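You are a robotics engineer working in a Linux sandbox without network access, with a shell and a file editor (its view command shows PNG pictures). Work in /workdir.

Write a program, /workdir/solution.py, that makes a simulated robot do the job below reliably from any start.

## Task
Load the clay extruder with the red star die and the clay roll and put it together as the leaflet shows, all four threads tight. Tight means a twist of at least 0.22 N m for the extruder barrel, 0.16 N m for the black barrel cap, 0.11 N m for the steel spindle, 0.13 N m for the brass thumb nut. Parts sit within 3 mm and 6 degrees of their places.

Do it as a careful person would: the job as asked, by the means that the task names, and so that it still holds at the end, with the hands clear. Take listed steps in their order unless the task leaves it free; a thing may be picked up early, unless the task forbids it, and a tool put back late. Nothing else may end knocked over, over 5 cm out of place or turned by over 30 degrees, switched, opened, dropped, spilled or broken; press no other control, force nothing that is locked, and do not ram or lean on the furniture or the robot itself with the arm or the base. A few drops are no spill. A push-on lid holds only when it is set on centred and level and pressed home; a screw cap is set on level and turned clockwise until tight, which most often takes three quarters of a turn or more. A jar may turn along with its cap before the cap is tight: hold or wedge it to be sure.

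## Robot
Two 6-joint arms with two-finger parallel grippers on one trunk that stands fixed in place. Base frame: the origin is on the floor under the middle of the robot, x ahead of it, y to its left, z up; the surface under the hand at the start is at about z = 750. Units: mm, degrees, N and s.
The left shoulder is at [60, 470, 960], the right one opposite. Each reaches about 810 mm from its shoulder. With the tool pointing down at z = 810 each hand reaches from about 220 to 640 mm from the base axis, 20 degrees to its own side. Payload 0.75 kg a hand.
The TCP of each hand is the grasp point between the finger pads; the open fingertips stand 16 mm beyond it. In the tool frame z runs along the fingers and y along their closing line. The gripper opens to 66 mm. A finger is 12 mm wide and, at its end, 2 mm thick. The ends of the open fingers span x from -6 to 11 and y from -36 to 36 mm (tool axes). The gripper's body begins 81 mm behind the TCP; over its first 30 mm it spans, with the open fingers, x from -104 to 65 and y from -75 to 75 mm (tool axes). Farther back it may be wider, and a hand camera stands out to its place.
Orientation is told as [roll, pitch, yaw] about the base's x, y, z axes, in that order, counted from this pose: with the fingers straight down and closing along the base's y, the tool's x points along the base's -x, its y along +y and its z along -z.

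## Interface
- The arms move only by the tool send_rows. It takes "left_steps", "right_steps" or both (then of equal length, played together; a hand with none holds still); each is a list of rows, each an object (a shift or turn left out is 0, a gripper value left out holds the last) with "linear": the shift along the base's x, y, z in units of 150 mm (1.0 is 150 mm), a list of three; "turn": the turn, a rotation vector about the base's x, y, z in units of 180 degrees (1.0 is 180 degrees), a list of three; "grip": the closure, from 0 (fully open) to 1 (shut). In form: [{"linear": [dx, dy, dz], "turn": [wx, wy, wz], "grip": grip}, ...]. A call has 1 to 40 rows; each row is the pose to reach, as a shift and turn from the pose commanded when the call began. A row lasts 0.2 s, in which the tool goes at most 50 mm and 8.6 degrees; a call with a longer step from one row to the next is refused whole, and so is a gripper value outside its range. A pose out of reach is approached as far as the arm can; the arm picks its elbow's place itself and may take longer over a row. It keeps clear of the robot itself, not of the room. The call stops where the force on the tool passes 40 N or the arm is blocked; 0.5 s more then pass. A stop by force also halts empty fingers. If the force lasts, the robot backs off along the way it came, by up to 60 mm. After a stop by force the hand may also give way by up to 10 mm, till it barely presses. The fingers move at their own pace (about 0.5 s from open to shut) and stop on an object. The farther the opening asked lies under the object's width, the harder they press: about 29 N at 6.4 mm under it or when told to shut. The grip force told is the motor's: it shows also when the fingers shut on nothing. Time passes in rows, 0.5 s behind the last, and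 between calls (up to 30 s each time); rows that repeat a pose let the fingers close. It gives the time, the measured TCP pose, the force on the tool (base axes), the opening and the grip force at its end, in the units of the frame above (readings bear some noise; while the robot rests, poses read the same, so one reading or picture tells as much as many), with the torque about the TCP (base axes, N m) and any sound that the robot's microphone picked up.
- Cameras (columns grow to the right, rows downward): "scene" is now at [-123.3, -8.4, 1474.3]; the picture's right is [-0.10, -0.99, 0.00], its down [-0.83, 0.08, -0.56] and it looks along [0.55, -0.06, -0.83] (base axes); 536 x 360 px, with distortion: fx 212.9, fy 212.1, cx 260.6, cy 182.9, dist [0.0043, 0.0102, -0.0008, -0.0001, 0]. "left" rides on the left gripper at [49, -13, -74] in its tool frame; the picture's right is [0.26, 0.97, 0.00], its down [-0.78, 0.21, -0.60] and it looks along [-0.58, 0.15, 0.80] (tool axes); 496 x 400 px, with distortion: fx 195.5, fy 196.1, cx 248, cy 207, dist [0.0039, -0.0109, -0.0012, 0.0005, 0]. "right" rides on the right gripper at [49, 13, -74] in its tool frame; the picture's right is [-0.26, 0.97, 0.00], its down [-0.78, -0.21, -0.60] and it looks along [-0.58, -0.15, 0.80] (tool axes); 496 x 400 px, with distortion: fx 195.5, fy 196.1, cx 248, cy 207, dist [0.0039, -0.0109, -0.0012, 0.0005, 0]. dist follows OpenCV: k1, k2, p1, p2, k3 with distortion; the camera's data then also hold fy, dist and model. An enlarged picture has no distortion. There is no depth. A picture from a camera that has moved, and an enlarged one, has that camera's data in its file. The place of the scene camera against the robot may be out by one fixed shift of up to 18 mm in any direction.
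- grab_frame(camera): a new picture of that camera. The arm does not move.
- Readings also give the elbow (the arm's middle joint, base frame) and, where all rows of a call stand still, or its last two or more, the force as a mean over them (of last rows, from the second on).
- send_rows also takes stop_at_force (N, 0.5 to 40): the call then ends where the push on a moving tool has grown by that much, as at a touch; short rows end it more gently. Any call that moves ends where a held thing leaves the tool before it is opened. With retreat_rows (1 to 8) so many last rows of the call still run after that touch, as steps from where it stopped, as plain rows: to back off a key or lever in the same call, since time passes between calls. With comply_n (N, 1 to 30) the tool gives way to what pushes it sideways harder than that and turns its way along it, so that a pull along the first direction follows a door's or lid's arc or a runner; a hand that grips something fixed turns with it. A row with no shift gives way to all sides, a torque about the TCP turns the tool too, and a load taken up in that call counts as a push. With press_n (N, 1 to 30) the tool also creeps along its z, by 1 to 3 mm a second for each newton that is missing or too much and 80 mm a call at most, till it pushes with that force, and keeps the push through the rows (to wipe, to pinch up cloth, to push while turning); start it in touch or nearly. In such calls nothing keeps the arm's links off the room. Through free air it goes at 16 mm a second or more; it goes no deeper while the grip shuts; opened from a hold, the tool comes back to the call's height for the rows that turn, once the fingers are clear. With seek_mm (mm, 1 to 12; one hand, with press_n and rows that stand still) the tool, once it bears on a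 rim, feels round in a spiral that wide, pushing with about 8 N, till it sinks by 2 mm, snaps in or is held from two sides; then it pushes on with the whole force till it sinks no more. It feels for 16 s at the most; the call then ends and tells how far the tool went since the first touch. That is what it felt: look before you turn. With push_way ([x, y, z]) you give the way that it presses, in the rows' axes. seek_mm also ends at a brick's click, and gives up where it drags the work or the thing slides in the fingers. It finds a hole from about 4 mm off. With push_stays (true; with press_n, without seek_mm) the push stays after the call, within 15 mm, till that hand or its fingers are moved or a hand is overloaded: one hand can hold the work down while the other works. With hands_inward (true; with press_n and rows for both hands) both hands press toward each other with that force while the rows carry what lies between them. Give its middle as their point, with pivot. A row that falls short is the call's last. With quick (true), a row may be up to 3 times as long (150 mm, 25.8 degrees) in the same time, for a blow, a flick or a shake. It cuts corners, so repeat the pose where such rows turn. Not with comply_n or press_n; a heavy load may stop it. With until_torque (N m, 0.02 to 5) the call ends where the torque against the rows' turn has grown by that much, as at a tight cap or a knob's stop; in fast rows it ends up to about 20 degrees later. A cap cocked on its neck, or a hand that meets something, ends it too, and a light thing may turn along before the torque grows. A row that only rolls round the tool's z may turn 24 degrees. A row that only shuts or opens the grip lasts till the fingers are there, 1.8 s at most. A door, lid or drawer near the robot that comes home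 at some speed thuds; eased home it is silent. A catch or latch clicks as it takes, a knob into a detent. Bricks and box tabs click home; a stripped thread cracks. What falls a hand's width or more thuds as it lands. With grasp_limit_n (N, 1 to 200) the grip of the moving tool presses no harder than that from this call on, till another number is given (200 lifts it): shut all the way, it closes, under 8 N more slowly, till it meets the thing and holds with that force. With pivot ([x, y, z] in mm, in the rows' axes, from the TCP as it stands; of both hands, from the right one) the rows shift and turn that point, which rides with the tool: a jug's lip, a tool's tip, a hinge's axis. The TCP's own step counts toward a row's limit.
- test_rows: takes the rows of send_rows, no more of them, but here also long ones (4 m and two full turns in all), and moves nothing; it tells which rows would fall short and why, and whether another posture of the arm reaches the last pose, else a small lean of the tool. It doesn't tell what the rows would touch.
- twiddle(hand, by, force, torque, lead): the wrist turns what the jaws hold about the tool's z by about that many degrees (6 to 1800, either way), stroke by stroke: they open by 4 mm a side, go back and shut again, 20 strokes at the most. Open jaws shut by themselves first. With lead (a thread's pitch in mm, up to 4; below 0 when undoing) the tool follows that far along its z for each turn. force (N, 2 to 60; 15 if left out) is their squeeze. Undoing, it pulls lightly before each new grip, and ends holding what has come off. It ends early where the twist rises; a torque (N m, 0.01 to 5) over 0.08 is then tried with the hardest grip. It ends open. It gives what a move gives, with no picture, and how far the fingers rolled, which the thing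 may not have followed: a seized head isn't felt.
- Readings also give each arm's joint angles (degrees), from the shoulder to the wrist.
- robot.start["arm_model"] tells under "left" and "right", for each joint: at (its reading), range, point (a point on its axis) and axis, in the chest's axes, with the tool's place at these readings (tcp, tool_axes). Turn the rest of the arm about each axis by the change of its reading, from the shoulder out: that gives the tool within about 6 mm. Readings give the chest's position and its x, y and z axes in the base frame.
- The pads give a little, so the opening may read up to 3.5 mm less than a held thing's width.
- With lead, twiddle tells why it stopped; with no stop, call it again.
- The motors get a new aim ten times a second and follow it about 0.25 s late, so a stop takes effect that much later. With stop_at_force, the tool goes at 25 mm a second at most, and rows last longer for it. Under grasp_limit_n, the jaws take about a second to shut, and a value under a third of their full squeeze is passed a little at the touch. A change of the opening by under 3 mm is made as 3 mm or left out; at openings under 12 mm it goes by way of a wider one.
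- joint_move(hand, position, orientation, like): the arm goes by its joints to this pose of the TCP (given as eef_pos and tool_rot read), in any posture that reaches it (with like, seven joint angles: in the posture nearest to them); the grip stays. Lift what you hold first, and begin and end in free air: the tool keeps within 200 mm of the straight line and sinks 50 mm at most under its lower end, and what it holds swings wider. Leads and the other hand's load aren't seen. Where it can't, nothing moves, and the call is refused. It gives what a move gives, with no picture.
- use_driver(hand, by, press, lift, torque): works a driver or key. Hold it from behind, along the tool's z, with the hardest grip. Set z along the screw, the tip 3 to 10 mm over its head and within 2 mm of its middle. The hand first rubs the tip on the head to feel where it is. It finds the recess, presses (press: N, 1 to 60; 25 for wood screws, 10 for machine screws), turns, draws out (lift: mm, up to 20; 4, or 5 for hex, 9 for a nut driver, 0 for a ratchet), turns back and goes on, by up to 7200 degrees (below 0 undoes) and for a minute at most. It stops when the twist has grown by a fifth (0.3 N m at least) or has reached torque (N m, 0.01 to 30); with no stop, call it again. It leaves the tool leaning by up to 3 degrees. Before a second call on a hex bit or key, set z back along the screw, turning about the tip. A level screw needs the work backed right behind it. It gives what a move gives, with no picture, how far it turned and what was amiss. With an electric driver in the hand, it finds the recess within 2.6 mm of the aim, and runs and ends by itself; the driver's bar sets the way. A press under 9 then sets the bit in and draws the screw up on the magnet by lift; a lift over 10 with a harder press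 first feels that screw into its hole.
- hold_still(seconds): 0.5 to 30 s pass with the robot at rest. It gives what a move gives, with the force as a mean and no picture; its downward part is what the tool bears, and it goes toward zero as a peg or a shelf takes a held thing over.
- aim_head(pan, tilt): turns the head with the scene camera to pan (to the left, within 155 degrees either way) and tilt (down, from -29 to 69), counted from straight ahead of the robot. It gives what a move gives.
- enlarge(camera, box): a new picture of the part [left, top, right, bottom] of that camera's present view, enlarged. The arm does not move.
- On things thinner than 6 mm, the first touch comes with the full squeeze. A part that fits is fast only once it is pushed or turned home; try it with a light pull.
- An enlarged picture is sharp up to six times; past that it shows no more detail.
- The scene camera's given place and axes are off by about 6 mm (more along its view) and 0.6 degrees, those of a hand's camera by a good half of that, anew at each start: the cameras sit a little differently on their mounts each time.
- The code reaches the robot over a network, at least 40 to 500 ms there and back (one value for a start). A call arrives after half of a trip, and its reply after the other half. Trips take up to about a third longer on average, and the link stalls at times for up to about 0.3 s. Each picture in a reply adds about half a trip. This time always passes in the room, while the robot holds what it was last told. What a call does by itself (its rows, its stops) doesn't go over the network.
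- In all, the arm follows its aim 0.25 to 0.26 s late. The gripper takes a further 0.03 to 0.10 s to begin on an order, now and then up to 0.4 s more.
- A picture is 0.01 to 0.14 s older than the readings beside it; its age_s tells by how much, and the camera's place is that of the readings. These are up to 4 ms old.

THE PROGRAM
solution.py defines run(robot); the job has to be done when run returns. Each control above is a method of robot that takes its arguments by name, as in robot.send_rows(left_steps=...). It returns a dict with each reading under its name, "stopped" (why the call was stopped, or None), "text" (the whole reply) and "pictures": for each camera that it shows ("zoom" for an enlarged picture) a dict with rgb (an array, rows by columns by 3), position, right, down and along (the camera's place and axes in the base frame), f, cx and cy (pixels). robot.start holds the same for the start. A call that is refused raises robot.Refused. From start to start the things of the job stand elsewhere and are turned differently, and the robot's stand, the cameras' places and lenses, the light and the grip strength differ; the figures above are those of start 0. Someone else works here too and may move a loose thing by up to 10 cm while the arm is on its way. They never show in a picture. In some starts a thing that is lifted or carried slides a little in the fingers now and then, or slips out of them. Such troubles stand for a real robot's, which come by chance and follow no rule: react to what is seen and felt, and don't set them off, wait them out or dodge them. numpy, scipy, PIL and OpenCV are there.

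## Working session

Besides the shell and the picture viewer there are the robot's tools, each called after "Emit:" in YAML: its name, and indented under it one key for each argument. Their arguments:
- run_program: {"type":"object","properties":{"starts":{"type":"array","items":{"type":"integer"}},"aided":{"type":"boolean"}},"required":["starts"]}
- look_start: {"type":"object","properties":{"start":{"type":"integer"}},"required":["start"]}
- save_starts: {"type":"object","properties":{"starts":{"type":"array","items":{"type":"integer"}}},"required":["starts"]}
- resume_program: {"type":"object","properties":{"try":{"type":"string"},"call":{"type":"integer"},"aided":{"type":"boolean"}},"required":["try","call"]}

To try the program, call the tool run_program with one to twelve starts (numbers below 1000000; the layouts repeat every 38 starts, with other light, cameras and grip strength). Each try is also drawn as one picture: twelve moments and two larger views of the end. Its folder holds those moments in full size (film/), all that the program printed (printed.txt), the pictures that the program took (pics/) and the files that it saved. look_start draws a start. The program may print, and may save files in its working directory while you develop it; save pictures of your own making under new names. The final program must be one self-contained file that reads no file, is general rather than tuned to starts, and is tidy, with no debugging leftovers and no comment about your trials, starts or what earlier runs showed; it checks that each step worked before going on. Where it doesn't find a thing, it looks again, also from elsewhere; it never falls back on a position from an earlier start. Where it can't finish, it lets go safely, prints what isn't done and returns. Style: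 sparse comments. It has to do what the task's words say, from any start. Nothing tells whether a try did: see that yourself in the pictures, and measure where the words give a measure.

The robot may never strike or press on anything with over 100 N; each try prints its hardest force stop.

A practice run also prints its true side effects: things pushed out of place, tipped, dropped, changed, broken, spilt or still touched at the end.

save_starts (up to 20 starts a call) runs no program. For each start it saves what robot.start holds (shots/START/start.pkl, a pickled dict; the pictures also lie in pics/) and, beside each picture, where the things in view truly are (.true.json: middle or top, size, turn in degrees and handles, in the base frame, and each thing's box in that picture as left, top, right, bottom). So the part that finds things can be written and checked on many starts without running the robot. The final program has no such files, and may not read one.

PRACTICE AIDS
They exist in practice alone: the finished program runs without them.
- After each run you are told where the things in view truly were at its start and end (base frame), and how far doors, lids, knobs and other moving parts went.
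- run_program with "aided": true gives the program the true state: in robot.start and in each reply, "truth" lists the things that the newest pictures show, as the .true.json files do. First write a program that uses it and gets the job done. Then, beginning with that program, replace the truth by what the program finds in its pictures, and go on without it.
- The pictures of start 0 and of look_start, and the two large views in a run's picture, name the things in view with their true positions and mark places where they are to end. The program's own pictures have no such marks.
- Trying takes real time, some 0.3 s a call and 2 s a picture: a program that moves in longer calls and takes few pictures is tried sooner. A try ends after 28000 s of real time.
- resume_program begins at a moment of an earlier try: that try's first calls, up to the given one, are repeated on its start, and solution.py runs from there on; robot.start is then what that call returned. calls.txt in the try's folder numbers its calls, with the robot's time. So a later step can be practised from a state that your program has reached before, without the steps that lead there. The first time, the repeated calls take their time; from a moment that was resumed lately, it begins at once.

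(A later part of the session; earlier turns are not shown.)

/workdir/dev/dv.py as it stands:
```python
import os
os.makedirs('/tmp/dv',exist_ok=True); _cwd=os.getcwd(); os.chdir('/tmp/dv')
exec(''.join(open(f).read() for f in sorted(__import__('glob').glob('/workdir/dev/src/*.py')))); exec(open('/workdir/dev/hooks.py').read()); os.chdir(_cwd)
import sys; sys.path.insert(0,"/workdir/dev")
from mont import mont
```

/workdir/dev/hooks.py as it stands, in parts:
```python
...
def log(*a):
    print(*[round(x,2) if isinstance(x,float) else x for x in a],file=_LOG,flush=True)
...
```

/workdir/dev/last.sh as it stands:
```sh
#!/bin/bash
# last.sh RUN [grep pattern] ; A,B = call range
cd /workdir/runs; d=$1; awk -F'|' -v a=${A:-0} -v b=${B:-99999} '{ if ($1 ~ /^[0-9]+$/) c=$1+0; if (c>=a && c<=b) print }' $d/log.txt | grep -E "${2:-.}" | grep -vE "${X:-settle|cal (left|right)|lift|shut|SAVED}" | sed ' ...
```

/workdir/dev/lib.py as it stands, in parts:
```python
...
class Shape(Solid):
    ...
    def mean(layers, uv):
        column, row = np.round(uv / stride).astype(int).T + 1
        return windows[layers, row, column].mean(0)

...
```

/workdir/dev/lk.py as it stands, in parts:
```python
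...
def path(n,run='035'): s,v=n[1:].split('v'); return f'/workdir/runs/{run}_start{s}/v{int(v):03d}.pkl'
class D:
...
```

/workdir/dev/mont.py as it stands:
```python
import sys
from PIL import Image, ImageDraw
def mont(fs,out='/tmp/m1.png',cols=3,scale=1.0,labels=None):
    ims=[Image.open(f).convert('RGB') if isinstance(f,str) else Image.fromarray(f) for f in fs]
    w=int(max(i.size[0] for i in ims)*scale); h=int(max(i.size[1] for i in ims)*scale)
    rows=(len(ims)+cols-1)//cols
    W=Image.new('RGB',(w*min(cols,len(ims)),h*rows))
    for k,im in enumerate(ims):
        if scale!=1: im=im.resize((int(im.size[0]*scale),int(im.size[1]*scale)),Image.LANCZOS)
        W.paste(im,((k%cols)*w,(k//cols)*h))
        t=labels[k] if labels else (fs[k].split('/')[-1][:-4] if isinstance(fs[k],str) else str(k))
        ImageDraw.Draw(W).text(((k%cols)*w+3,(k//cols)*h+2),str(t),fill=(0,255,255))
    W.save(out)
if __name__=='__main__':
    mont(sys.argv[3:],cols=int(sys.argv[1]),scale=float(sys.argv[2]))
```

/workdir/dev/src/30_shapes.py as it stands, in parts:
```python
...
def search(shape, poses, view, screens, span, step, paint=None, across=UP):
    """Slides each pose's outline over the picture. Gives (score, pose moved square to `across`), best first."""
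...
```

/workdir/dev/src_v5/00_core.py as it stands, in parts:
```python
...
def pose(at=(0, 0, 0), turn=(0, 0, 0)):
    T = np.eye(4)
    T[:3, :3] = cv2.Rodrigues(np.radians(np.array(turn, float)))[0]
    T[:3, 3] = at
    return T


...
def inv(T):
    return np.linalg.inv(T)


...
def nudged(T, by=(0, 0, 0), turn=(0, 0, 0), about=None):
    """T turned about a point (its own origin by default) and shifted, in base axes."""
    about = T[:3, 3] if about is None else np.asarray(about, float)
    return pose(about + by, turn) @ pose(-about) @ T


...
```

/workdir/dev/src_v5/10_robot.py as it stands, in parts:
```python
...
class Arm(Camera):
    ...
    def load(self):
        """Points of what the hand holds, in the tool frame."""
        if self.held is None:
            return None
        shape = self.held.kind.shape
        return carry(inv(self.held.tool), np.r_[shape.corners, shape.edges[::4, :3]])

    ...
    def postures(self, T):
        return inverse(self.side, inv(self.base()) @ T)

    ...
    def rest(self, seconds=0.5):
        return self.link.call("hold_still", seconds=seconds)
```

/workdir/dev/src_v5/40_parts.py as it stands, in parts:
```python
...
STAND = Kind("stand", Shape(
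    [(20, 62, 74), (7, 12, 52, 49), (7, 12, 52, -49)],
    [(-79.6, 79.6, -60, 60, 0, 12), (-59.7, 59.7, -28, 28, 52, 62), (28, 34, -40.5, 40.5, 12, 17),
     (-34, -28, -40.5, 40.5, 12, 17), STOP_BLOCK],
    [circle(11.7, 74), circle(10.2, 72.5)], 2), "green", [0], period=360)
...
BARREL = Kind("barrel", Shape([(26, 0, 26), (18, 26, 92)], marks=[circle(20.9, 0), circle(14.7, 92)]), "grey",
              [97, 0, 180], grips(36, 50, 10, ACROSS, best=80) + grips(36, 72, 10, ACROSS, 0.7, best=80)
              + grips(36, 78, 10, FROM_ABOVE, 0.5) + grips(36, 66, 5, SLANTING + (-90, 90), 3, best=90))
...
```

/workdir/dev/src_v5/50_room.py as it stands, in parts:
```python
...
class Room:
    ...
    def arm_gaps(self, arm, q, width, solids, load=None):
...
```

View /workdir/runs/035_start9/film.png

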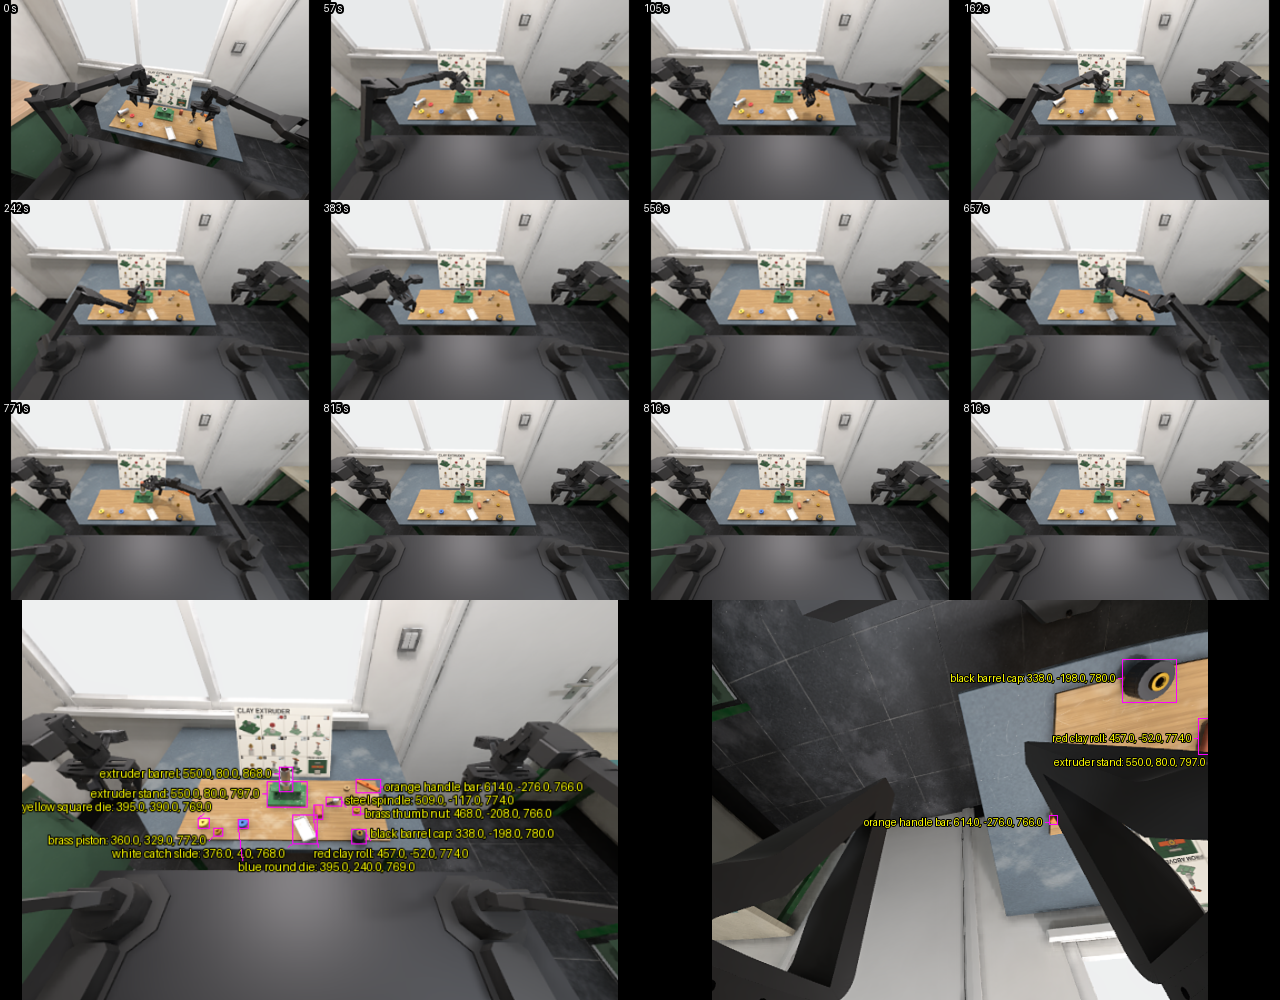

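```bash
cd /workdir/dev; cat > /tmp/a.py <<'E'
exec(open('/workdir/dev/lk.py').read())
link,h=load('/workdir/runs/035_start9/barrel.pkl')
arm=h.arms[1]
for n in (57,58,59,60):
    d=D(path(f's9v{n}'))
    tool=d.view.pose@inv(nudged(arm.mount,arm.errors[9:12],arm.errors[6:9]))
    S=d.places[STAND]
    print(n,d.by,'tool in stand',(inv(S)@tool)[:3,3],'z',(inv(S)@tool)[:3,2],'x',(inv(S)@tool)[:3,0]); print(arm.postures(tool))
    h.room.places=d.places
    q=arm.postures(tool)
    print([ (k.name,h.room.arm_gaps(arm,q,28,[(k.shape,T)]).round(1)) for k,T in d.places.items() if k in (STAND,BARREL)])
E
python3 /tmp/a.py; grep -n "" ../runs/035_start9/calls.txt | sed -n '570,581p'; ls ../runs/035_start9/pics | grep -E "^5[6-8]" | tr '\n' ' '
```

```text
57 find_axis tool in stand [ 43.88   6.53 197.53] z [-0.8   0.21 -0.56] x [ 0.55 -0.14 -0.83]
[[  36.37   55.02   37.46   43.56   47.74  -56.83]
 [  36.37   55.02   37.46 -136.44  -47.74  123.17]]
[('stand', array([20., 20.])), ('barrel', array([20., 20.]))]
58 measure_hold tool in stand [  8.64  -2.91 198.95] z [-0.94  0.2  -0.28] x [-0.28  0.06  0.96]
[[  37.42   56.22   45.63   78.26   38.78   91.49]
 [  37.42   56.22   45.63 -101.74  -38.78  -88.51]]
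[('stand', array([20., 20.])), ('barrel', array([20., 20.]))]
59 measure_hold tool in stand [  5.62  -2.29 162.98] z [-0.94  0.2  -0.27] x [-0.26  0.04  0.96]
[[ 37.58  59.79  46.27  85.11  37.97  82.85]
 [ 37.58  59.79  46.27 -94.89 -37.97 -97.15]]
[('stand', array([20., 20.])), ('barrel', array([0.9, 0.9]))]
60 find_axis tool in stand [ 36.54   5.03 246.37] z [-0.81  0.18 -0.56] x [ 0.55 -0.1  -0.83]
[[  36.5    60.1    18.47   38.61   59.19  -48.36]
 [  36.5    60.1    18.47 -141.39  -59.19  131.64]]
[('stand', array([20., 20.])), ('barrel', array([20., 20.]))]
570:570 770.5 s send_rows
571:571 771.6 s send_rows
572:572 772.7 s hold_still
573:573 772.9 s enlarge
574:574 773.2 s grab_frame
575:575 775.3 s send_rows
576:576 776.4 s joint_move
577:577 778.5 s joint_move
578:578 780.8 s joint_move
579:579 781.7 s hold_still
580:580 781.8 s enlarge
581:581 782.8 s hold_still
561_zoom.json 561_zoom.png 573_zoom.json 573_zoom.png 574_zoom.json 574_zoom.png 575_zoom.json 575_zoom.png 576_zoom.json 576_zoom.png 577_zoom.json 577_zoom.png 578_zoom.json 578_zoom.png 579_zoom.json 579_zoom.png 580_zoom.json 580_zoom.png 581_zoom.json 581_zoom.png 582_zoom.json 582_zoom.png 583_zoom.json 583_zoom.png 584_zoom.json 584_zoom.png 585_zoom.json 585_zoom.png 586_zoom.json 586_zoom.png 587_zoom.json 587_zoom.png 588_zoom.json 588_zoom.png 
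```

```bash
cd /workdir/dev; python3 mont.py 4 0.7 ../runs/035_start7/v09[2-9]_*.jpg ../runs/035_start7/v101_*.jpg ../runs/035_start7/v10[45]_*.jpg
```

```text
(no output)
```

View /tmp/m1.png

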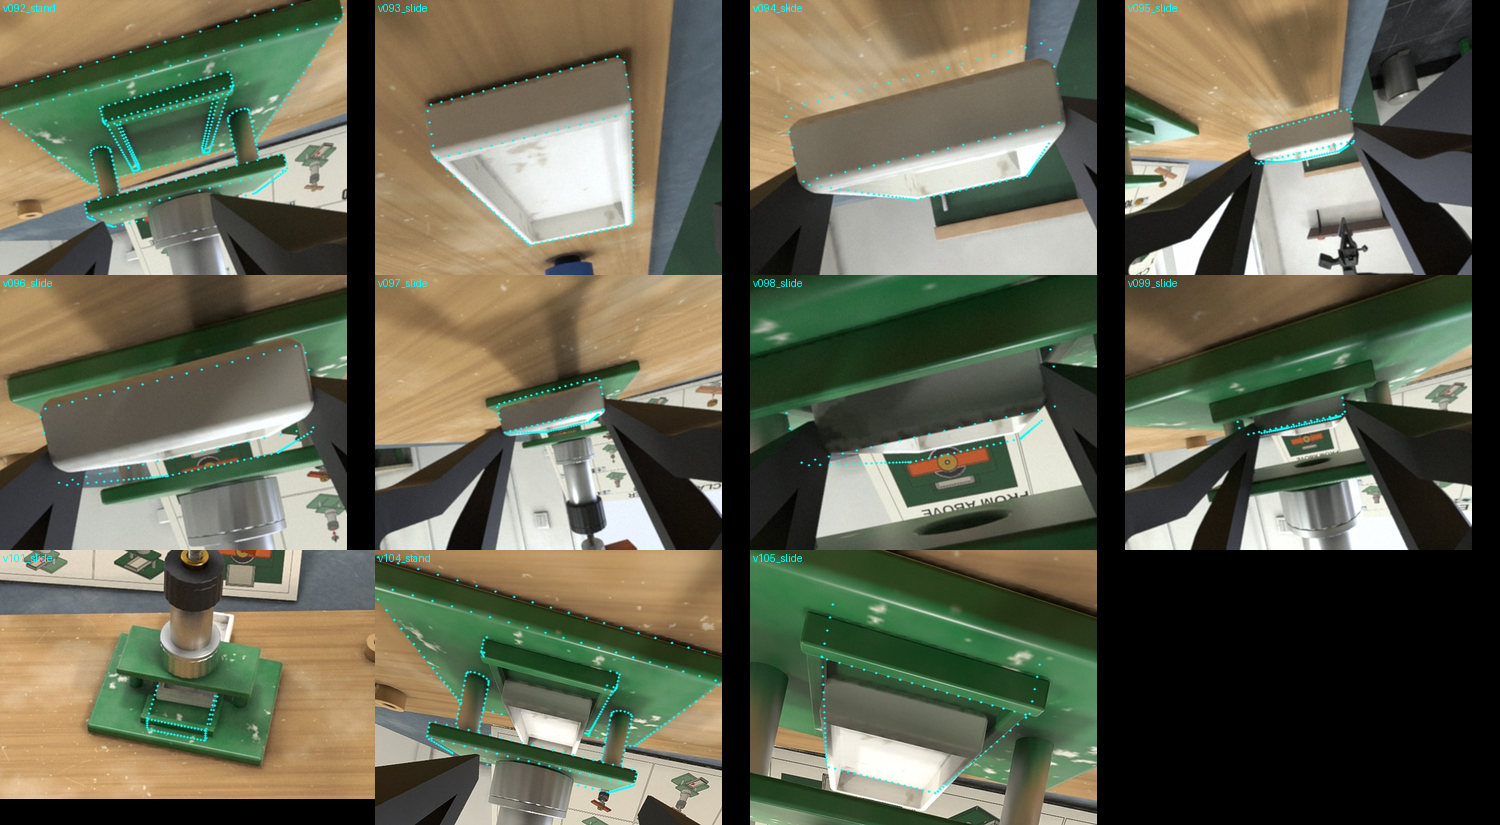

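```bash
cd /workdir/runs; for s in 0 4 5 6 10 13 16 17 18 19; do echo "== $s"; grep -E "\| *[0-9]+ (slide|rest|over)|\|[0-9]+ (slide|inspect catch)" 035_start$s/log.txt | grep -B1 -E " slide |inspect" | sed 's/ \+/ /g; s/\[ /[/g; s/ \]/]/g' | cut -c1-140 | head -8; done
```

```text
== 0
845|1200 over [-0.11 -0.31 9.23] [0.14 -0.42 0.32]
851|1210 slide 4 3.79 [-0.91 -21.78 13.] [2. 8.5 -5.2] T(-18,-1) z12-28 yaw-83 tilt0
853|1212 slide 8 6.97 [-1.06 -18.67 12.71] [1.5 8.5 -5.7] T(-15,-1) z12-28 yaw-83 tilt0
855|1215 slide 12 7.84 [-1.51 -17.77 12.65] [-0.4 11. -2.] T(-15,-1) z12-28 yaw-84 tilt0
857|1218 slide 16 8.2 [-1.86 -17.49 12.6] [-3.8 5.9 -0.8] T(-14,0) z12-28 yaw-84 tilt1
863|1221 rest [-3.26 2.97 0.49] 0.85 T(-14,0) z12-28 yaw-84 tilt0
878|1230 inspect catch slide 0.74 [-12.06 0.4 -0.02] T(-14,0) z12-28 yaw-84 tilt0
1010|1326 inspect catch slide 0.81 [-0.9 -0.43 0.04] T(-15,-4) z12-28 yaw-75 tilt0
== 4
919|1587 over [0.66 0.39 7.32] [-0.27 -0.04 -0.05]
922|1591 slide 4 1.92 [0.72 -25.09 11.73] [-8. 11.4 4.6] T(-28,-1) z12-29 yaw-89 tilt0
924|1594 slide 8 7.4 [-0.34 -19.51 11.14] [-4.8 11.7 5.4] T(-23,0) z12-28 yaw-89 tilt0
926|1596 slide 12 11.75 [-0.02 -15.2 11.21] [-5.9 11.7 4.5] T(-19,0) z12-28 yaw-89 tilt0
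928|1599 slide 16 15.7 [-0.74 -11.36 11.56] [-7.3 11.2 3.6] T(-15,1) z12-28 yaw-89 tilt0
930|1602 slide 20 15.49 [0.25 -11.54 11.22] [-12.5 16.6 8.4] T(-15,0) z12-28 yaw-89 tilt0
934|1605 rest [2.1 -0.5 -0.39] 0.46 T(-15,0) z12-29 yaw-89 tilt0
949|1615 inspect catch slide 1.0 [0.04 -0.73 0.06] T(-15,0) z12-28 yaw-89 tilt0
== 5
910|1258 over [0.13 -0.79 7.49] [-0.33 -0.03 0.06]
913|1262 slide 4 2.47 [-0.06 -24.51 12.34] [-8. 9.7 6.5] T(-23,-1) z12-28 yaw-91 tilt0
915|1264 slide 8 5.57 [0.09 -21.32 12.67] [-10.5 12.3 7.2] T(-20,-1) z12-28 yaw-91 tilt0
917|1267 slide 12 11.62 [0.06 -15.32 12.49] [-10.7 12.7 6.1] T(-15,-1) z12-28 yaw-91 tilt0
919|1269 slide 16 11.94 [0.27 -15.13 12.17] [-13.7 13. 5.8] T(-15,-1) z12-28 yaw-91 tilt0
921|1272 slide 20 12.52 [0.71 -14.63 11.94] [-19.5 19.4 11.3] T(-15,-2) z12-28 yaw-90 tilt0
925|1274 rest [-0.66 -0.71 0.45] 0.57 T(-15,-2) z12-28 yaw-90 tilt0
940|1282 inspect catch slide 0.91 [-3.11 -1.26 -0.] T(-15,-1) z12-28 yaw-90 tilt0
== 6
817|1171 over [-0.12 0.11 8.57] [0.05 0.27 -0.03]
823|1181 slide 4 1.96 [-1.78 -24.97 13.27] [2. 8.5 -3.8] T(-26,1) z12-28 yaw-90 tilt0
825|1183 slide 8 7.03 [-1.67 -19.89 13.72] [6.4 16.7 -4.4] T(-21,1) z12-29 yaw-90 tilt0
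827|1186 slide 12 8.71 [-2.18 -18.24 13.16] [3.1 10.5 -3.6] T(-20,1) z12-28 yaw-90 tilt0
829|1188 slide 16 13.11 [-2.06 -13.8 13.39] [6.4 18. -3.1] T(-15,1) z12-28 yaw-90 tilt0
831|1191 slide 20 13.61 [-2.24 -13.49 12.89] [2.4 12.4 -3.6] T(-15,1) z12-28 yaw-90 tilt0
835|1193 rest [-0.03 2.48 0.87] 1.02 T(-15,1) z12-28 yaw-90 tilt0
850|1203 inspect catch slide 0.88 [-2.66 1.19 0.05] T(-15,1) z12-28 yaw-90 tilt0
== 10
789|1220 over [-0.25 0.21 8.84] [0.06 0.12 0.43]
792|1224 slide 4 2.5 [-1.27 -24.48 11.04] [4.1 10. -5.5] T(-26,2) z12-28 yaw90 tilt0
794|1226 slide 8 6.93 [-1.5 -20.06 12.14] [3.8 7.4 -6.2] T(-22,2) z13-29 yaw90 tilt0
796|1229 slide 12 10.8 [-1.22 -16.24 11.21] [1.2 6.1 -5.3] T(-18,2) z12-29 yaw90 tilt0
798|1232 slide 16 14.71 [-1.44 -12.32 10.84] [2.2 7.7 -5.2] T(-14,2) z12-28 yaw90 tilt0
800|1235 slide 20 14.74 [-1.53 -12.3 10.95] [-2.2 0.8 -2.6] T(-14,2) z12-28 yaw90 tilt0
804|1237 rest [2.38 1.65 -0.79] 0.17 T(-14,2) z12-28 yaw90 tilt0
820|1249 inspect catch slide 0.76 [-2.18 1.11 0.] T(-14,2) z12-28 yaw90 tilt0
== 13
856|1420 over [-0.14 -0.01 8.73] [-0.24 0.02 0.09]
859|1425 slide 4 3.15 [-0.14 -23.95 10.83] [-6.4 8.7 5.6] T(-25,-7) z12-28 yaw106 tilt0
861|1428 slide 8 6.81 [-0.85 -20.2 10.92] [-6.3 7.7 5.3] T(-22,-6) z12-28 yaw106 tilt0
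863|1431 slide 12 11.27 [-0. -15.83 10.81] [-8.2 11.8 4.9] T(-18,-5) z12-28 yaw106 tilt0
865|1434 slide 16 14.02 [0.96 -13.05 11.09] [-4.9 7. 4.9] T(-15,-5) z12-29 yaw106 tilt0
867|1437 slide 20 14.69 [1.61 -12.38 10.87] [-11. 11. 6.5] T(-14,-6) z12-28 yaw106 tilt0
871|1440 rest [1.24 -1.51 -0.5] 0.33 T(-14,-6) z12-28 yaw106 tilt0
886|1451 inspect catch slide 0.66 [0.24 0.47 0.] T(-14,-6) z12-28 yaw106 tilt0
== 16
1039|1990 over [-1.17 -0.07 7.4] [-0.19 0.01 -0.28]
1043|1996 slide 4 3.46 [-0.95 -23.38 12.03] [-8.8 11. 3.5] T(-25,1) z12-28 yaw87 tilt0
1045|1999 slide 8 8.61 [-0.89 -18.32 12.26] [-10.2 13.1 4.3] T(-20,1) z12-28 yaw87 tilt0
1047|2003 slide 12 11.71 [-0.66 -15.22 11.97] [-10.8 12.5 5.1] T(-17,1) z12-28 yaw87 tilt0
1049|2006 slide 16 13.94 [0.95 -13.05 12.31] [-14. 15.2 4.9] T(-15,-1) z12-29 yaw87 tilt0
1051|2009 slide 20 14.22 [1.22 -12.86 11.83] [-16.5 16.4 7.9] T(-14,-1) z12-29 yaw87 tilt1
1055|2013 rest [0.83 -0.96 0.41] 0.76 T(-14,-1) z12-29 yaw87 tilt1
1070|2025 inspect catch slide 0.79 [3.49 -1.06 0.01] T(-14,-1) z12-28 yaw87 tilt0
== 17
1047|1596 over [-0.32 0.22 7.46] [-0.14 -0.05 0.18]
1051|1601 slide 4 1.86 [1.11 -25.1 12.53] [-7.7 9.4 6.5] T(-25,-3) z12-29 yaw95 tilt0
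1053|1604 slide 8 6.66 [0.18 -20.32 12.24] [-7.9 10.2 5.3] T(-21,-2) z12-29 yaw95 tilt0
1055|1607 slide 12 8.67 [1.54 -18.34 12.56] [-9. 10.5 6.2] T(-18,-3) z12-28 yaw95 tilt0
1057|1609 slide 16 13.04 [1.67 -13.96 12.25] [-11.3 11.8 6.3] T(-14,-3) z12-28 yaw95 tilt0
1059|1612 slide 20 13.15 [2.08 -13.87 12.09] [-15. 14.9 10.5] T(-14,-3) z12-28 yaw95 tilt0
1063|1614 rest [-0.08 -1.6 -0.11] 0.79 T(-14,-3) z12-28 yaw95 tilt0
1078|1623 inspect catch slide 0.93 [-0.34 0.28 0.02] T(-14,-3) z12-28 yaw95 tilt0
== 18
1116|1985 over [-0.2 0.57 7.59] [0.07 -0.1 0.15]
1120|1990 slide 4 3.03 [-1.25 -24.02 11.51] [7. 14.2 -5.4] T(-24,2) z12-28 yaw-91 tilt0
1122|1993 slide 8 6.41 [-0.78 -20.66 12.33] [4.3 7.2 -3.9] T(-21,1) z13-29 yaw-91 tilt0
1124|1996 slide 12 9.36 [-1.93 -17.62 11.65] [7.3 14.7 -5.] T(-18,2) z12-29 yaw-91 tilt0
1126|1999 slide 16 12.58 [-1.58 -14.56 11.43] [5.8 11.6 -5.7] T(-15,2) z12-28 yaw-91 tilt0
1128|2002 slide 20 12.88 [-2.02 -14.24 11.41] [1.9 8.9 0.1] T(-15,2) z12-29 yaw-91 tilt0
1132|2005 rest [0.29 1.74 -0.19] 0.68 T(-15,2) z12-29 yaw-91 tilt0
1147|2015 inspect catch slide 0.86 [-13.22 1.52 -0.03] T(-15,2) z12-28 yaw-91 tilt0
== 19
888|1460 over [-0.49 -1.17 5.94] [-0.05 -0.52 -0.09]
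891|1464 slide 4 3.68 [-0.41 -23.24 11.9] [7.5 13.3 -5.] T(-24,0) z12-28 yaw-90 tilt0
893|1467 slide 8 7.75 [-0.83 -19.15 11.91] [3.7 7.3 -3.9] T(-20,1) z12-28 yaw-90 tilt0
895|1469 slide 12 11.38 [-1.53 -15.52 11.89] [8.6 14.2 -5.5] T(-16,1) z12-28 yaw-90 tilt0
897|1472 slide 16 13.33 [-1.9 -13.68 11.81] [0.3 2.1 -4.2] T(-14,2) z12-28 yaw-90 tilt0
899|1475 slide 20 13.57 [-2.21 -13.54 11.49] [3. 11.6 -0.6] T(-14,2) z12-28 yaw-90 tilt0
903|1478 rest [0.5 2.05 0.14] 0.84 T(-15,2) z12-29 yaw-90 tilt1
918|1488 inspect catch slide 0.93 [-14.93 1.51 -0.01] T(-15,2) z12-28 yaw-90 tilt0
```

```bash
cd /workdir/runs; grep -E "TROUBLE|stopped|heard|out of reach" 035_start*/log.txt | grep -v "start9/\|start7/" | grep -v "slide is not seated\|faces the other" | sed 's/035_start//; s/\/log.txt//; s/ \+/ /g' | cut -c1-170 | head -60
```

```text
0:363|432 TROUBLE the barrel cap is not where it was fetch/pick/sight Trouble
0:516|653 TROUBLE the spindle is not where it should be screw/find_axis Trouble
0:909|1256 TROUBLE the fingers missed the catch slide fetch/pick Trouble
0:987|1320 TROUBLE the catch slide is not where it was fetch/pick/sight Trouble
10:99|134 TROUBLE the red star die is not where it was fetch/pick/sight Trouble
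16:364|663 TROUBLE the clay roll does not go in put_in Trouble
16:651|1125 TROUBLE the spindle cannot be put in place as it is held put_in/bring/placing Trouble
16:1496|2644 TROUBLE the catch slide does not go in put_in Trouble
17:348|448 TROUBLE the piston cannot be put in place as it is held put_in/bring/placing Trouble
17:669|974 TROUBLE the spindle does not go in put_in Trouble
18:186|316 TROUBLE the red star die does not go in put_in Trouble
18:325|591 TROUBLE the red star die does not go in put_in Trouble
18:1190|2061 TROUBLE the catch slide cannot be put in place as it is held put_in/bring/placing Trouble
18:1449|2383 TROUBLE the catch slide does not go in put_in Trouble
18:1867|2905 TROUBLE the catch slide does not go in put_in Trouble
19:949|1517 TROUBLE the fingers missed the catch slide fetch/pick Trouble
19:977|1546 TROUBLE the catch slide is not where it was fetch/pick/sight Trouble
19:1186|1720 TROUBLE the fingers missed the catch slide fetch/pick Trouble
19:1214|1747 TROUBLE the catch slide is not where it was fetch/pick/sight Trouble
19:1266|1789 TROUBLE the fingers missed the catch slide fetch/pick Trouble
19:1295|1820 TROUBLE the catch slide is not where it was fetch/pick/sight Trouble
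4:198|402 TROUBLE the red star die does not go in put_in Trouble
5:99|119 TROUBLE the red star die is not where it was fetch/pick/sight Trouble
5:210|218 TROUBLE the barrel is not in the fingers as it should be put_in/bring/check_hold Trouble
5: # 575 send_rows stopped: stopped in row 5 (right hand): the held thing left the tool; the commanded pose is now the measured one
5:575|686 TROUBLE the right arm: stopped in row 5 (right hand): the held thing left the tool; the commanded pose is now the measured one fetch/pick/lift/back_off/follow/c
6:953|1311 TROUBLE the catch slide cannot be put in place as it is held put_in/bring/placing Trouble
```

```bash
cd /workdir/dev; A=85 B=190 W=130 N=62 ./last.sh 035_start18 "look|rest|over|down [0-9]*[05] |down 13|plan|placing|TROU"; echo; A=85 B=200 W=130 N=45 ./last.sh 035_start4 "look|rest|over|down 13|plan|placing|TROU"
```

```text
87|137 look v1 red star die 0.6 [0. 0. 0.] [-2.9 0.7 0.9]
95|137 plan red star die 6.1 3.1 left -40 [-5.8 0. 24.9] None
99|147 look v3 red star die 1.0 [-0. 0. -0.] [1.1 -1.8 1.9]
110|161 look v4 red star die 0.9 [-0.8 0.8 -0.] [1.2 -0.9 1.2]
114|166 look v5 stand 0.8 [-0. 0.1 0.1] [0. -0.4 0.]
114|166 placing 1.2 [45.4 52.6 54.1 2.3 35.1 -3.8]
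118|170 look v6 red star die 1.0 [0.7 1.2 0.] [0.1 -0.7 -0.3]
123|177 over [0.2 -0.1 12.9] [-0.2 -0.3 0.0]
124|178 down 0 [-1.3 1.5 4.5] [0.3 0.3 -0.0] [-5.9 6.5 2.5]
125|180 down 0 [0.0 0.4 3.1] [-0.0 0.0 0.1] [-5.1 5.5 9.7]
130|203 down 5 [2.1 -1.8 4.5] [-0.2 -0.1 -0.2] [-4.7 8.2 7.9]
135|228 down 10 [2.1 -2.8 4.7] [-0.3 -0.3 -0.0] [-8.6 9.8 4.1]
138|243 down 13 [2.1 -3.1 4.7] [-0.2 -0.3 -0.5] [-12.9 14.7 4.5]
141|246 look v7 red star die 0.8 [8.8 7. 0.1] [-1.4 1.8 0.1]
142|246 rest [0.0 -0.0 5.5] 10.9 T(1,-2) z66-92 yaw33 tilt11
147|252 look v8 stand 0.6 [0. 0. 0.1] [0.7 -1.6 -0.2]
147|252 placing 1.8 [35.8 58.6 48.5 51.7 47.1 -75.8]
151|256 look v9 red star die 0.8 [-0.1 -0.1 0.] [0.2 -0. 0.5]
153|259 over [-0.4 0.2 13.8] [0.3 -0.2 -0.0]
154|261 down 0 [0.5 0.4 7.5] [0.1 -0.3 0.3] [-1.9 0.1 5.3]
155|262 down 0 [0.9 0.7 3.7] [-0.3 -0.1 0.0] [8.6 -4.7 7.1]
156|263 down 0 [0.7 0.6 3.7] [-0.0 -0.1 -0.1] [-15.1 12.2 7.2]
162|280 look v10 red star die 1.0 [0.5 -0. -0.] [-0.1 0.4 0.]
163|280 rest [-0.8 0.8 4.0] 0.5 T(0,0) z68-86 yaw-4 tilt1
167|284 look v11 stand 0.6 [0.1 -0.1 0.] [0.2 0.3 -0.1]
167|284 placing 1.8 [35.7 58.5 48.9 52.5 46.8 -76.5]
171|288 look v12 red star die 0.8 [-0.1 -0. 0.] [0.1 -0.4 0.2]
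175|293 over [-0.5 0.5 11.4] [0.2 0.1 -0.2]
176|294 down 0 [0.9 0.1 7.1] [-0.1 0. 0.2] [-0.4 1.2 5.5]
177|296 down 0 [0.8 -0.1 3.7] [-0.5 -0.2 0.1] [6.1 -1.4 6.6]
178|297 down 0 [0.7 -0.0 3.7] [-0.2 -0.2 0.0] [-16.9 14.7 6.8]
184|314 look v13 red star die 1.0 [1.1 -0.1 0.] [-0.1 0.5 -0.]
185|314 rest [-0.2 0.6 4.0] 1.0 T(0,0) z68-87 yaw-4 tilt1
186|316 TROUBLE the red star die does not go in put_in Trouble

87|136 look v1 red star die 0.6 [0. 0. 0.] [-2.9 -0.4 1.5]
95|136 plan red star die 3.7 2.4 left -15 [-2.2 0. 24.7] None
99|146 look v3 red star die 0.9 [0. 0. 0.] [3.9 0.9 0.5]
108|157 look v4 red star die 1.0 [-0.3 -0.6 0.] [-0.6 -0.1 2.4]
112|162 look v5 stand 0.8 [-0.1 -0.1 0.3] [-1.5 -1.1 -0.5]
112|162 placing 0.9 [46.3 52.4 47.5 0.4 65.5 -1.9]
116|166 look v6 red star die 1.0 [0.2 -0. -0.] [0.1 0. -0.]
118|169 over [-0.3 0.1 12.5] [-0.0 0.0 0.0]
133|235 down 13 [1.4 -0.6 4.9] [0.2 0.0 -0.4] [-12.6 12.9 4.4]
136|237 look v7 red star die 1.0 [3.7 3.8 0.] [-0.5 0.5 0.3]
137|237 rest [-0.2 0.4 6.2] 5.4 T(1,-1) z70-91 yaw-133 tilt6
141|242 look v8 stand 0.7 [0.1 -0.1 0.] [0.6 0.8 0.5]
141|242 placing 0.9 [46.3 47.7 57.8 0.4 54.6 -2.1]
145|246 look v9 red star die 1.0 [0.1 -0.2 0.] [0.1 -0.1 0.1]
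147|249 over [-0.1 0. 13.2] [-0.0 -0.1 0.0]
162|315 down 13 [1.7 -1.7 6.7] [0.0 -0.2 -0.3] [-15.1 16.3 4.3]
165|317 look v10 red star die 1.0 [2.3 2.4 0.] [-0.4 0.4 0.1]
166|317 rest [1.2 -0.2 7.1] 3.2 T(1,-1) z71-91 yaw-132 tilt3
170|322 look v11 stand 0.7 [-0.1 0. 0.2] [0.3 -0.5 -0.3]
170|322 placing 0.9 [46.2 45.5 62.7 0.5 48.5 -2.2]
174|326 look v12 red star die 1.0 [0. -0.2 0.] [0.2 -0.2 0.1]
177|330 over [-0.1 0.4 12.5] [0.0 0.0 0.]
193|397 down 13 [2.6 -1.7 7.3] [-0.3 -0.1 -0.5] [-14.7 15.6 6.3]
196|400 look v13 red star die 1.0 [2.1 2.2 0.] [-0.4 0.4 -0.]
197|400 rest [2. 0.4 7.6] 2.7 T(2,-2) z72-92 yaw-131 tilt3
198|402 TROUBLE the red star die does not go in put_in Trouble
```

```bash
cd /workdir/dev; python3 mont.py 3 0.8 ../runs/035_start4/v00[467]_*.jpg ../runs/035_start18/v00[67]_*.jpg ../runs/035_start18/v010_*.jpg; A=118 B=133 W=130 ./last.sh 035_start4; A=190 B=330 W=130 N=30 ./last.sh 035_start18 "look|rest|over|down 13|plan|placing|TROU|down 0"
```

```text
118|169 over [-0.3 0.1 12.5] [-0.0 0.0 0.0]
119|170 down 0 [-1.1 0.6 6.1] [0.2 0.2 -0.] [-10.4 12.5 2.5]
120|172 down 0 [0.2 0.7 4.7] [0.1 -0.1 0.1] [1.1 -1.8 9.4]
121|175 down 1 [0.5 0.8 4.8] [-0. -0.3 -0.3] [-10.6 12.8 2.8]
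122|180 down 2 [0.5 0.6 4.8] [0.1 -0.1 0.1] [-14.8 16.2 2.2]
123|185 down 3 [0.4 1.0 5.0] [-0.1 -0.1 -0.2] [-11.9 13.6 1.]
124|190 down 4 [-0.2 0.5 4.8] [-0.2 -0.1 0.0] [-8.6 11.4 2.1]
125|195 down 5 [2.5 -1.3 8.2] [-0.3 -0.2 -0.2] [-9.3 10.1 4.7]
126|200 down 6 [-0.2 1.6 5.0] [-0.1 -0.3 -0.0] [-10.8 13.2 1.8]
127|205 down 7 [0.6 0.4 4.9] [0.0 -0.1 -0.0] [-12.3 15.2 1.9]
128|210 down 8 [0.9 0.4 5.0] [0.0 0.0 -0.4] [-13.7 16.4 2.7]
129|215 down 9 [-0.2 1.1 4.8] [-0.2 -0.2 -0.3] [-9.7 13.3 0.1]
130|220 down 10 [2.9 -2.8 8.9] [-0.4 -0.5 0.0] [-11.4 15.1 3.1]
131|225 down 11 [0.3 1.3 5.0] [-0.3 -0.1 -0.4] [-10.2 13. 0.6]
132|230 down 12 [-0.1 0.0 5.9] [-0.1 -0.2 -0.1] [-11.5 13.2 2.6]
133|235 down 13 [1.4 -0.6 4.9] [0.2 0.0 -0.4] [-12.6 12.9 4.4]
194|328 look v14 red star die 0.9 [0. -0. 0.] [0.2 -0.1 -0.2]
223|350 plan red star die 6.9 3.1 left -40 [-5.8 0. 24.9] None
227|365 look v17 red star die 0.8 [0. 0. 0.] [-0.1 1.2 0.]
238|378 look v18 red star die 0.9 [1. 0.5 0.] [-0.7 -0.5 0.9]
242|385 look v19 stand 0.8 [-0.1 0. 0.1] [0.2 -0.8 0.3]
242|385 placing 1.2 [45.3 53.0 53.7 2.8 34.6 -4.3]
246|389 look v20 red star die 1.0 [-0. -0.1 0.] [0.3 -0.1 0.]
250|394 over [-0.2 0.4 9.6] [-0.2 -0.3 0.0]
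251|395 down 0 [-0.2 0.4 4.1] [0.0 -0.0 0.0] [0. 0.6 3.6]
252|397 down 0 [0.2 0.3 3.7] [-0.1 -0.1 0.0] [1.3 -1. 13.7]
265|460 down 13 [3.0 -2.1 8.3] [-0.4 -0.2 -0.3] [-0.4 0.5 -0.2]
268|462 look v21 red star die 1.0 [5.7 5.2 -0.] [-0.8 1.1 0.3]
269|462 rest [0.4 0.9 9.2] 7.5 T(2,-1) z71-95 yaw-127 tilt8
273|467 look v22 stand 0.8 [-0. -0. 0.1] [0.4 -0.1 0.1]
273|467 placing 1.7 [45.2 49.8 63.7 5.6 20.1 -7.2]
277|471 look v23 red star die 0.9 [-0. 0.1 0.] [-0.2 0.2 0.2]
281|476 over [-0.5 -0.0 9.8] [-0.3 -0.1 0.0]
282|477 down 0 [0.6 0.6 6.7] [-0.0 -0.1 0.2] [-5. 4.4 6.3]
283|479 down 0 [1.1 0.0 6.8] [-0.3 -0.1 0.1] [-2.5 1.6 10.7]
285|484 down 0 [0.4 -0.1 3.5] [-0.1 0.0 0.0] [-4.2 4.1 11.6]
291|501 look v24 red star die 1.0 [3.8 3.3 0.] [-0.7 0.7 -0.]
292|501 rest [-0.3 0.2 4.2] 4.6 T(1,0) z67-89 yaw-127 tilt5
297|508 look v25 stand 0.6 [0.1 -0.1 0.2] [0.5 -1.1 -0.2]
297|508 placing 1.8 [35.8 59.2 47.9 52.7 46.9 -76.7]
301|512 look v26 red star die 0.8 [0.1 -0. 0.] [0.2 -0. 0.1]
303|514 over [-0.1 0.4 11.3] [0.2 -0.1 0.0]
304|516 down 0 [0.7 0.0 7.1] [-0.1 -0.2 -0.0] [-7.3 5.8 4.7]
305|517 down 0 [0.8 -0.0 7.0] [-0.0 -0.2 -0.1] [-16.5 14.6 8.1]
307|522 down 0 [0.2 0.0 4.3] [0.0 -0.2 -0.3] [-19. 17. 8.6]
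320|586 down 13 [5.2 -1.9 9.8] [-0.7 -0.8 -0.3] [15.4 -11.1 -1.9]
```

View /tmp/m1.png

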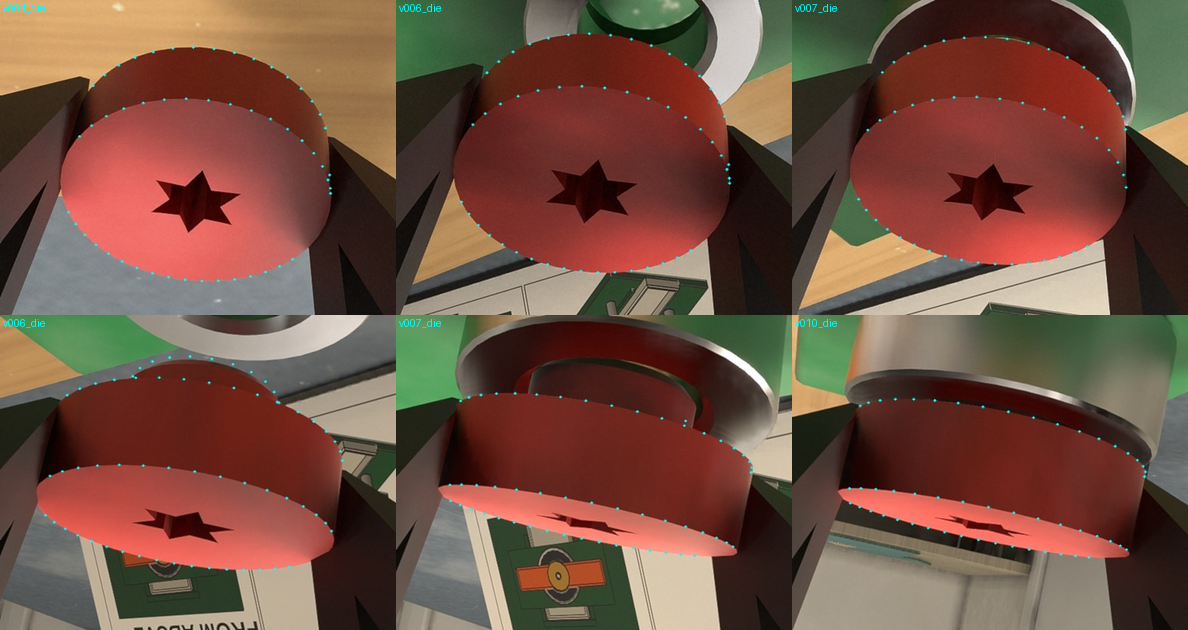

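```bash
cd /workdir/dev; cat > /tmp/a.py <<'E'
import re,glob,collections,numpy as np
np.set_printoptions(precision=1,suppress=True,linewidth=200)
first=collections.defaultdict(list); rest=collections.defaultdict(list); el=[]
for f in sorted(glob.glob('/workdir/runs/035_start*/log.txt')):
    s=f.split('start')[1].split('/')[0]; L=open(f).read().split('\n'); kind=None; after=False
    for l in L:
        m=re.search(r'\d plan ([a-z ]+?) [\d.]+ [\d.]+ (\w+) (-?\d+)',l)
        if m: kind=m[1]; pitch=int(m[3])
        if ' lift ' in l: after=True
        m=re.search(r'look v\d+ ([a-z ]+?) [\d.]+ \[(.*?)\] \[(.*?)\]',l)
        if m and after and m[1]==kind: first[kind].append(float(m[3].split()[2])); after=False
        m=re.search(r' rest \[(.*?)\] ([\d.]+) T.*z(\d+)-',l)
        if m: rest[kind].append(f"{float(m[1].split()[2]):.1f}/{m[3]}")
        m=re.search(r' placing [\d.]+ \[(.*?)\]',l)
        if m: el.append((float(m[1].split()[2]),s,kind))
for k in first: print(k,'hold dz',np.mean(first[k]).round(1),np.array(first[k]))
for k in rest: print(k,' '.join(rest[k][:22]))
print(sorted(el)[:14])
E
python3 /tmp/a.py; A=630 B=672 W=130 ./last.sh 035_start17 "look|rest|over|down 13|plan|placing|TROU"; A=560 B=630 W=130 ./last.sh 035_start17 "look|rest|over|down [0-4] |plan|placing|TROU" | head -24
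```

```text
red star die hold dz 0.4 [ 0.4  0.6  0.7 -0.1  0.6  1.2 -0.2  0.9 -0.6  0.7  0.7  2.4 -1.6  0.4  0.2  0.3  0.3  0.3]
barrel hold dz 0.3 [ 0.3 -0.1  2.8  0.8 -1.3  0.7  0.4  0.5  0.5 -1.  -0.9  0.6  1.1 -0.1]
clay roll hold dz 0.8 [ 1.1  1.1  0.4  0.4 -0.2  1.1  0.3  3.4  0.3  3.5  0.5  0.5  1.   1.2  0.1 -1.4  0.3  0.2]
piston hold dz 0.8 [ 0.3  0.9  0.6  1.1  0.2  3.5  1.3  1.4  0.3  0.6  0.4  0.3 -0. ]
barrel cap hold dz 0.4 [ 0.4  1.4 -0.2  0.2  0.4  0.3  0.5 -1.2  0.2  0.2  1.8]
spindle hold dz 1.0 [ 1.2  0.6  1.   1.7  5.9 -0.   2.2 -0.1 -0.2 -0.   1.9 -0.9  0.3  1.  -0. ]
handle bar hold dz -0.1 [ 0.5 -0.2 -0.9 -0.4  0.5 -1.4 -1.8  0.6  1.1 -0.5  0.3  0.7 -0.4]
thumb nut hold dz 0.4 [ 0.7 -0.4  0.9 -1.2  1.2  0.9  1.4  0.9  0.   0.9 -0.6 -0.3]
catch slide hold dz 0.6 [ 0.   0.4  0.1  0.3  0.2  0.3  0.3  0.6  0.3 -1.7  4.5  1.   2.   0.7  1.2  8.   1.2 -1.7  0.6 -0.1  0.5 -0.9  2.1 -0.   1.4  1.4 -1.   0.4  0.9  0.1  1.9  0.   0.6 -1.4 -0.1  0.7  0.2 -0.4  0.4
  0.2 -1.2]
red star die 0.9/66 2.5/68 1.9/67 0.8/66 1.1/66 5.5/66 4.0/68 4.0/68 9.2/71 4.3/67 10.4/73 12.6/75 2.1/67 4.1/69 3.9/67 3.3/67 6.3/70 7.2/71 7.6/72 2.5/67 1.8/66 2.2/67
barrel 0.1/68 0.3/68 1.1/68 0.5/68 0.7/68 1.9/68 0.6/68 1.8/68 0.9/68 0.0/68 0.7/68 0.4/68
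clay roll 0.4/114 2.4/116 0.7/114 13.5/125 10.6/123 11.5/125 -0.2/113 -1.6/113 2.5/116 -2.1/113 1.7/116 0.8/115 1.0/114 0.7/115 12.0/123 8.3/122 7.6/122 8.4/122 8.7/122 7.6/122
piston 1.5/141 0.6/139 -1.8/140 2.7/141 3.2/140 -1.0/140 1.1/141 0.5/140 0.2/140 0.7/140 1.4/140 -0.6/140
barrel cap 0.7/149 1.2/147 0.7/149 0.3/149 1.0/149 0.8/149 2.3/150 0.8/149 1.0/149 0.7/149 1.1/149
spindle 2.3/171 0.8/171 1.1/171 -0.8/171 0.9/171 5.8/171 9.0/170 9.4/170 1.6/171 1.0/171 1.4/171 0.2/171 0.5/171 1.3/171 2.1/171
handle bar -1.9/212 -2.6/212 -1.1/212 0.9/214 -2.0/213 -0.6/212 0.1/213 -0.0/212 0.8/213 2.4/214 -1.7/213
thumb nut 0.4/230 0.2/230 0.7/231 2.4/233 1.0/231 0.6/231 0.1/231 0.4/231 0.8/230 1.1/232 0.6/231
catch slide 0.5/12 -0.8/12 -0.5/12 0.4/12 1.3/12 -0.6/12 0.3/12 1.1/12 1.5/12 1.1/12 -0.6/12 -0.1/12 -0.1/12 -0.2/12 0.1/12 -0.5/12 0.2/13 -0.2/12 1.5/13 -8.1/12 -1.2/12 0.8/12
[(36.52, '9', 'clay roll'), (38.72, '9', 'clay roll'), (39.89, '16', 'piston'), (43.02, '19', 'thumb nut'), (43.3, '17', 'thumb nut'), (43.47, '16', 'handle bar'), (44.79, '9', 'clay roll'), (45.51, '18', 'clay roll'), (45.55, '0', 'handle bar'), (45.66, '6', 'thumb nut'), (45.97, '9', 'clay roll'), (46.36, '0', 'thumb nut'), (46.45, '9', 'red star die'), (46.48, '5', 'handle bar')]
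630|883 look v73 barrel cap 0.9 [-0.1 0.1 -0.] [2.4 1.3 0.8]
630|883 placing 23.3 [46.6 50.7 75.8 -26.2 -46.9 19.8]
637|890 look v74 spindle 0.6 [0.7 -0.1 0.] [0.1 -0.4 -0.6]
639|892 look v75 spindle 0.5 wide [15.3 30.1 -6.3]
646|899 over [1.0 0.0 19.8] [0.0 0.3 -0.1]
662|968 down 13 [4.0 -0.3 9.3] [0.2 -0.5 -0.3] [-7.7 -6.9 6.7]
665|971 look v76 spindle 0.0 [0. 0. 0.] [0. 0. 0.]
667|972 look v77 spindle 0.0 wide [0. 0. 0.]
668|972 rest [1.5 -4.0 9.3] 0.6 T(-1,0) z170-243 yaw-110 tilt2
669|974 TROUBLE the spindle does not go in put_in Trouble
560|724 down 0 [0.4 0.3 19.1] [0.2 -0.2 -0.0] [-1.5 0.1 7.5]
561|728 down 1 [-0.5 -0.7 19.4] [0.2 -0.1 -0.0] [8.5 11.7 -3.2]
562|733 down 2 [-0.8 -0.7 19.2] [-0. -0.4 -0.2] [5.3 8. -4.1]
563|738 down 3 [1.0 0.7 19.3] [-0.1 -0.1 -0.3] [5.7 8.5 -2.5]
564|742 down 4 [-2.6 -0.3 12.9] [-0.6 0.4 -0.1] [8. 12.4 -5.5]
565|744 down 0 [0. -0.5 8.0] [-0.0 -0.0 0.0] [-6. -8.4 5.9]
566|745 down 0 [0.0 -0.3 7.6] [0.4 -0.2 -0.2] [-7.6 -11.6 6.9]
567|749 down 1 [0.4 -1.4 6.6] [-0.0 0.0 -0.2] [2.4 5.9 -3.2]
568|754 down 2 [0.4 -1.1 6.4] [-0.0 0.0 -0.4] [7.5 11.2 -3.9]
569|755 down 0 [0.2 -0.0 6.3] [0.4 -0.2 0.0] [-5.6 -7.7 7.2]
570|759 down 1 [-1.1 0.3 6.1] [0.0 -0.1 -0.2] [9.4 14.8 -4.4]
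571|764 down 2 [-1.9 0.3 5.8] [0.0 -0.1 -0.2] [8.3 13. -3.6]
572|768 down 3 [-0.6 1.6 5.7] [0.0 -0.0 -0.0] [8.8 13.4 -4.2]
575|770 look v66 spindle 0.0 [0. 0. 0.] [0. 0. 0.]
577|772 look v67 spindle 0.4 wide [11.6 19.6 -5.2]
578|772 rest [0.9 1.4 5.7] 0.0 T(0,0) z171-242 yaw-111 tilt0
582|777 look v68 barrel cap 1.0 [-0.1 0.1 -0.] [-1. 0.5 0.8]
582|777 placing 9.6 [51.4 46.2 81.3 -3.2 -40.7 2.4]
589|784 look v69 spindle 0.7 [-2.5 3. -0.1] [-0.8 -2.2 2.8]
591|785 look v70 spindle 0.6 wide [15.4 19.6 -7.1]
598|793 over [-0.5 0.6 20.6] [0.1 -0.4 0.2]
599|794 down 0 [-0.4 0.5 20.5] [0.5 -0.5 0.1] [-6.7 -10.5 8.3]
600|798 down 1 [-1.4 0.2 10.5] [-0.6 0.4 -0.1] [7.1 10.3 -5.7]
601|800 down 0 [0.0 0.7 9.7] [0.7 -0.3 0.0] [-8.9 -13. 6.7]
```

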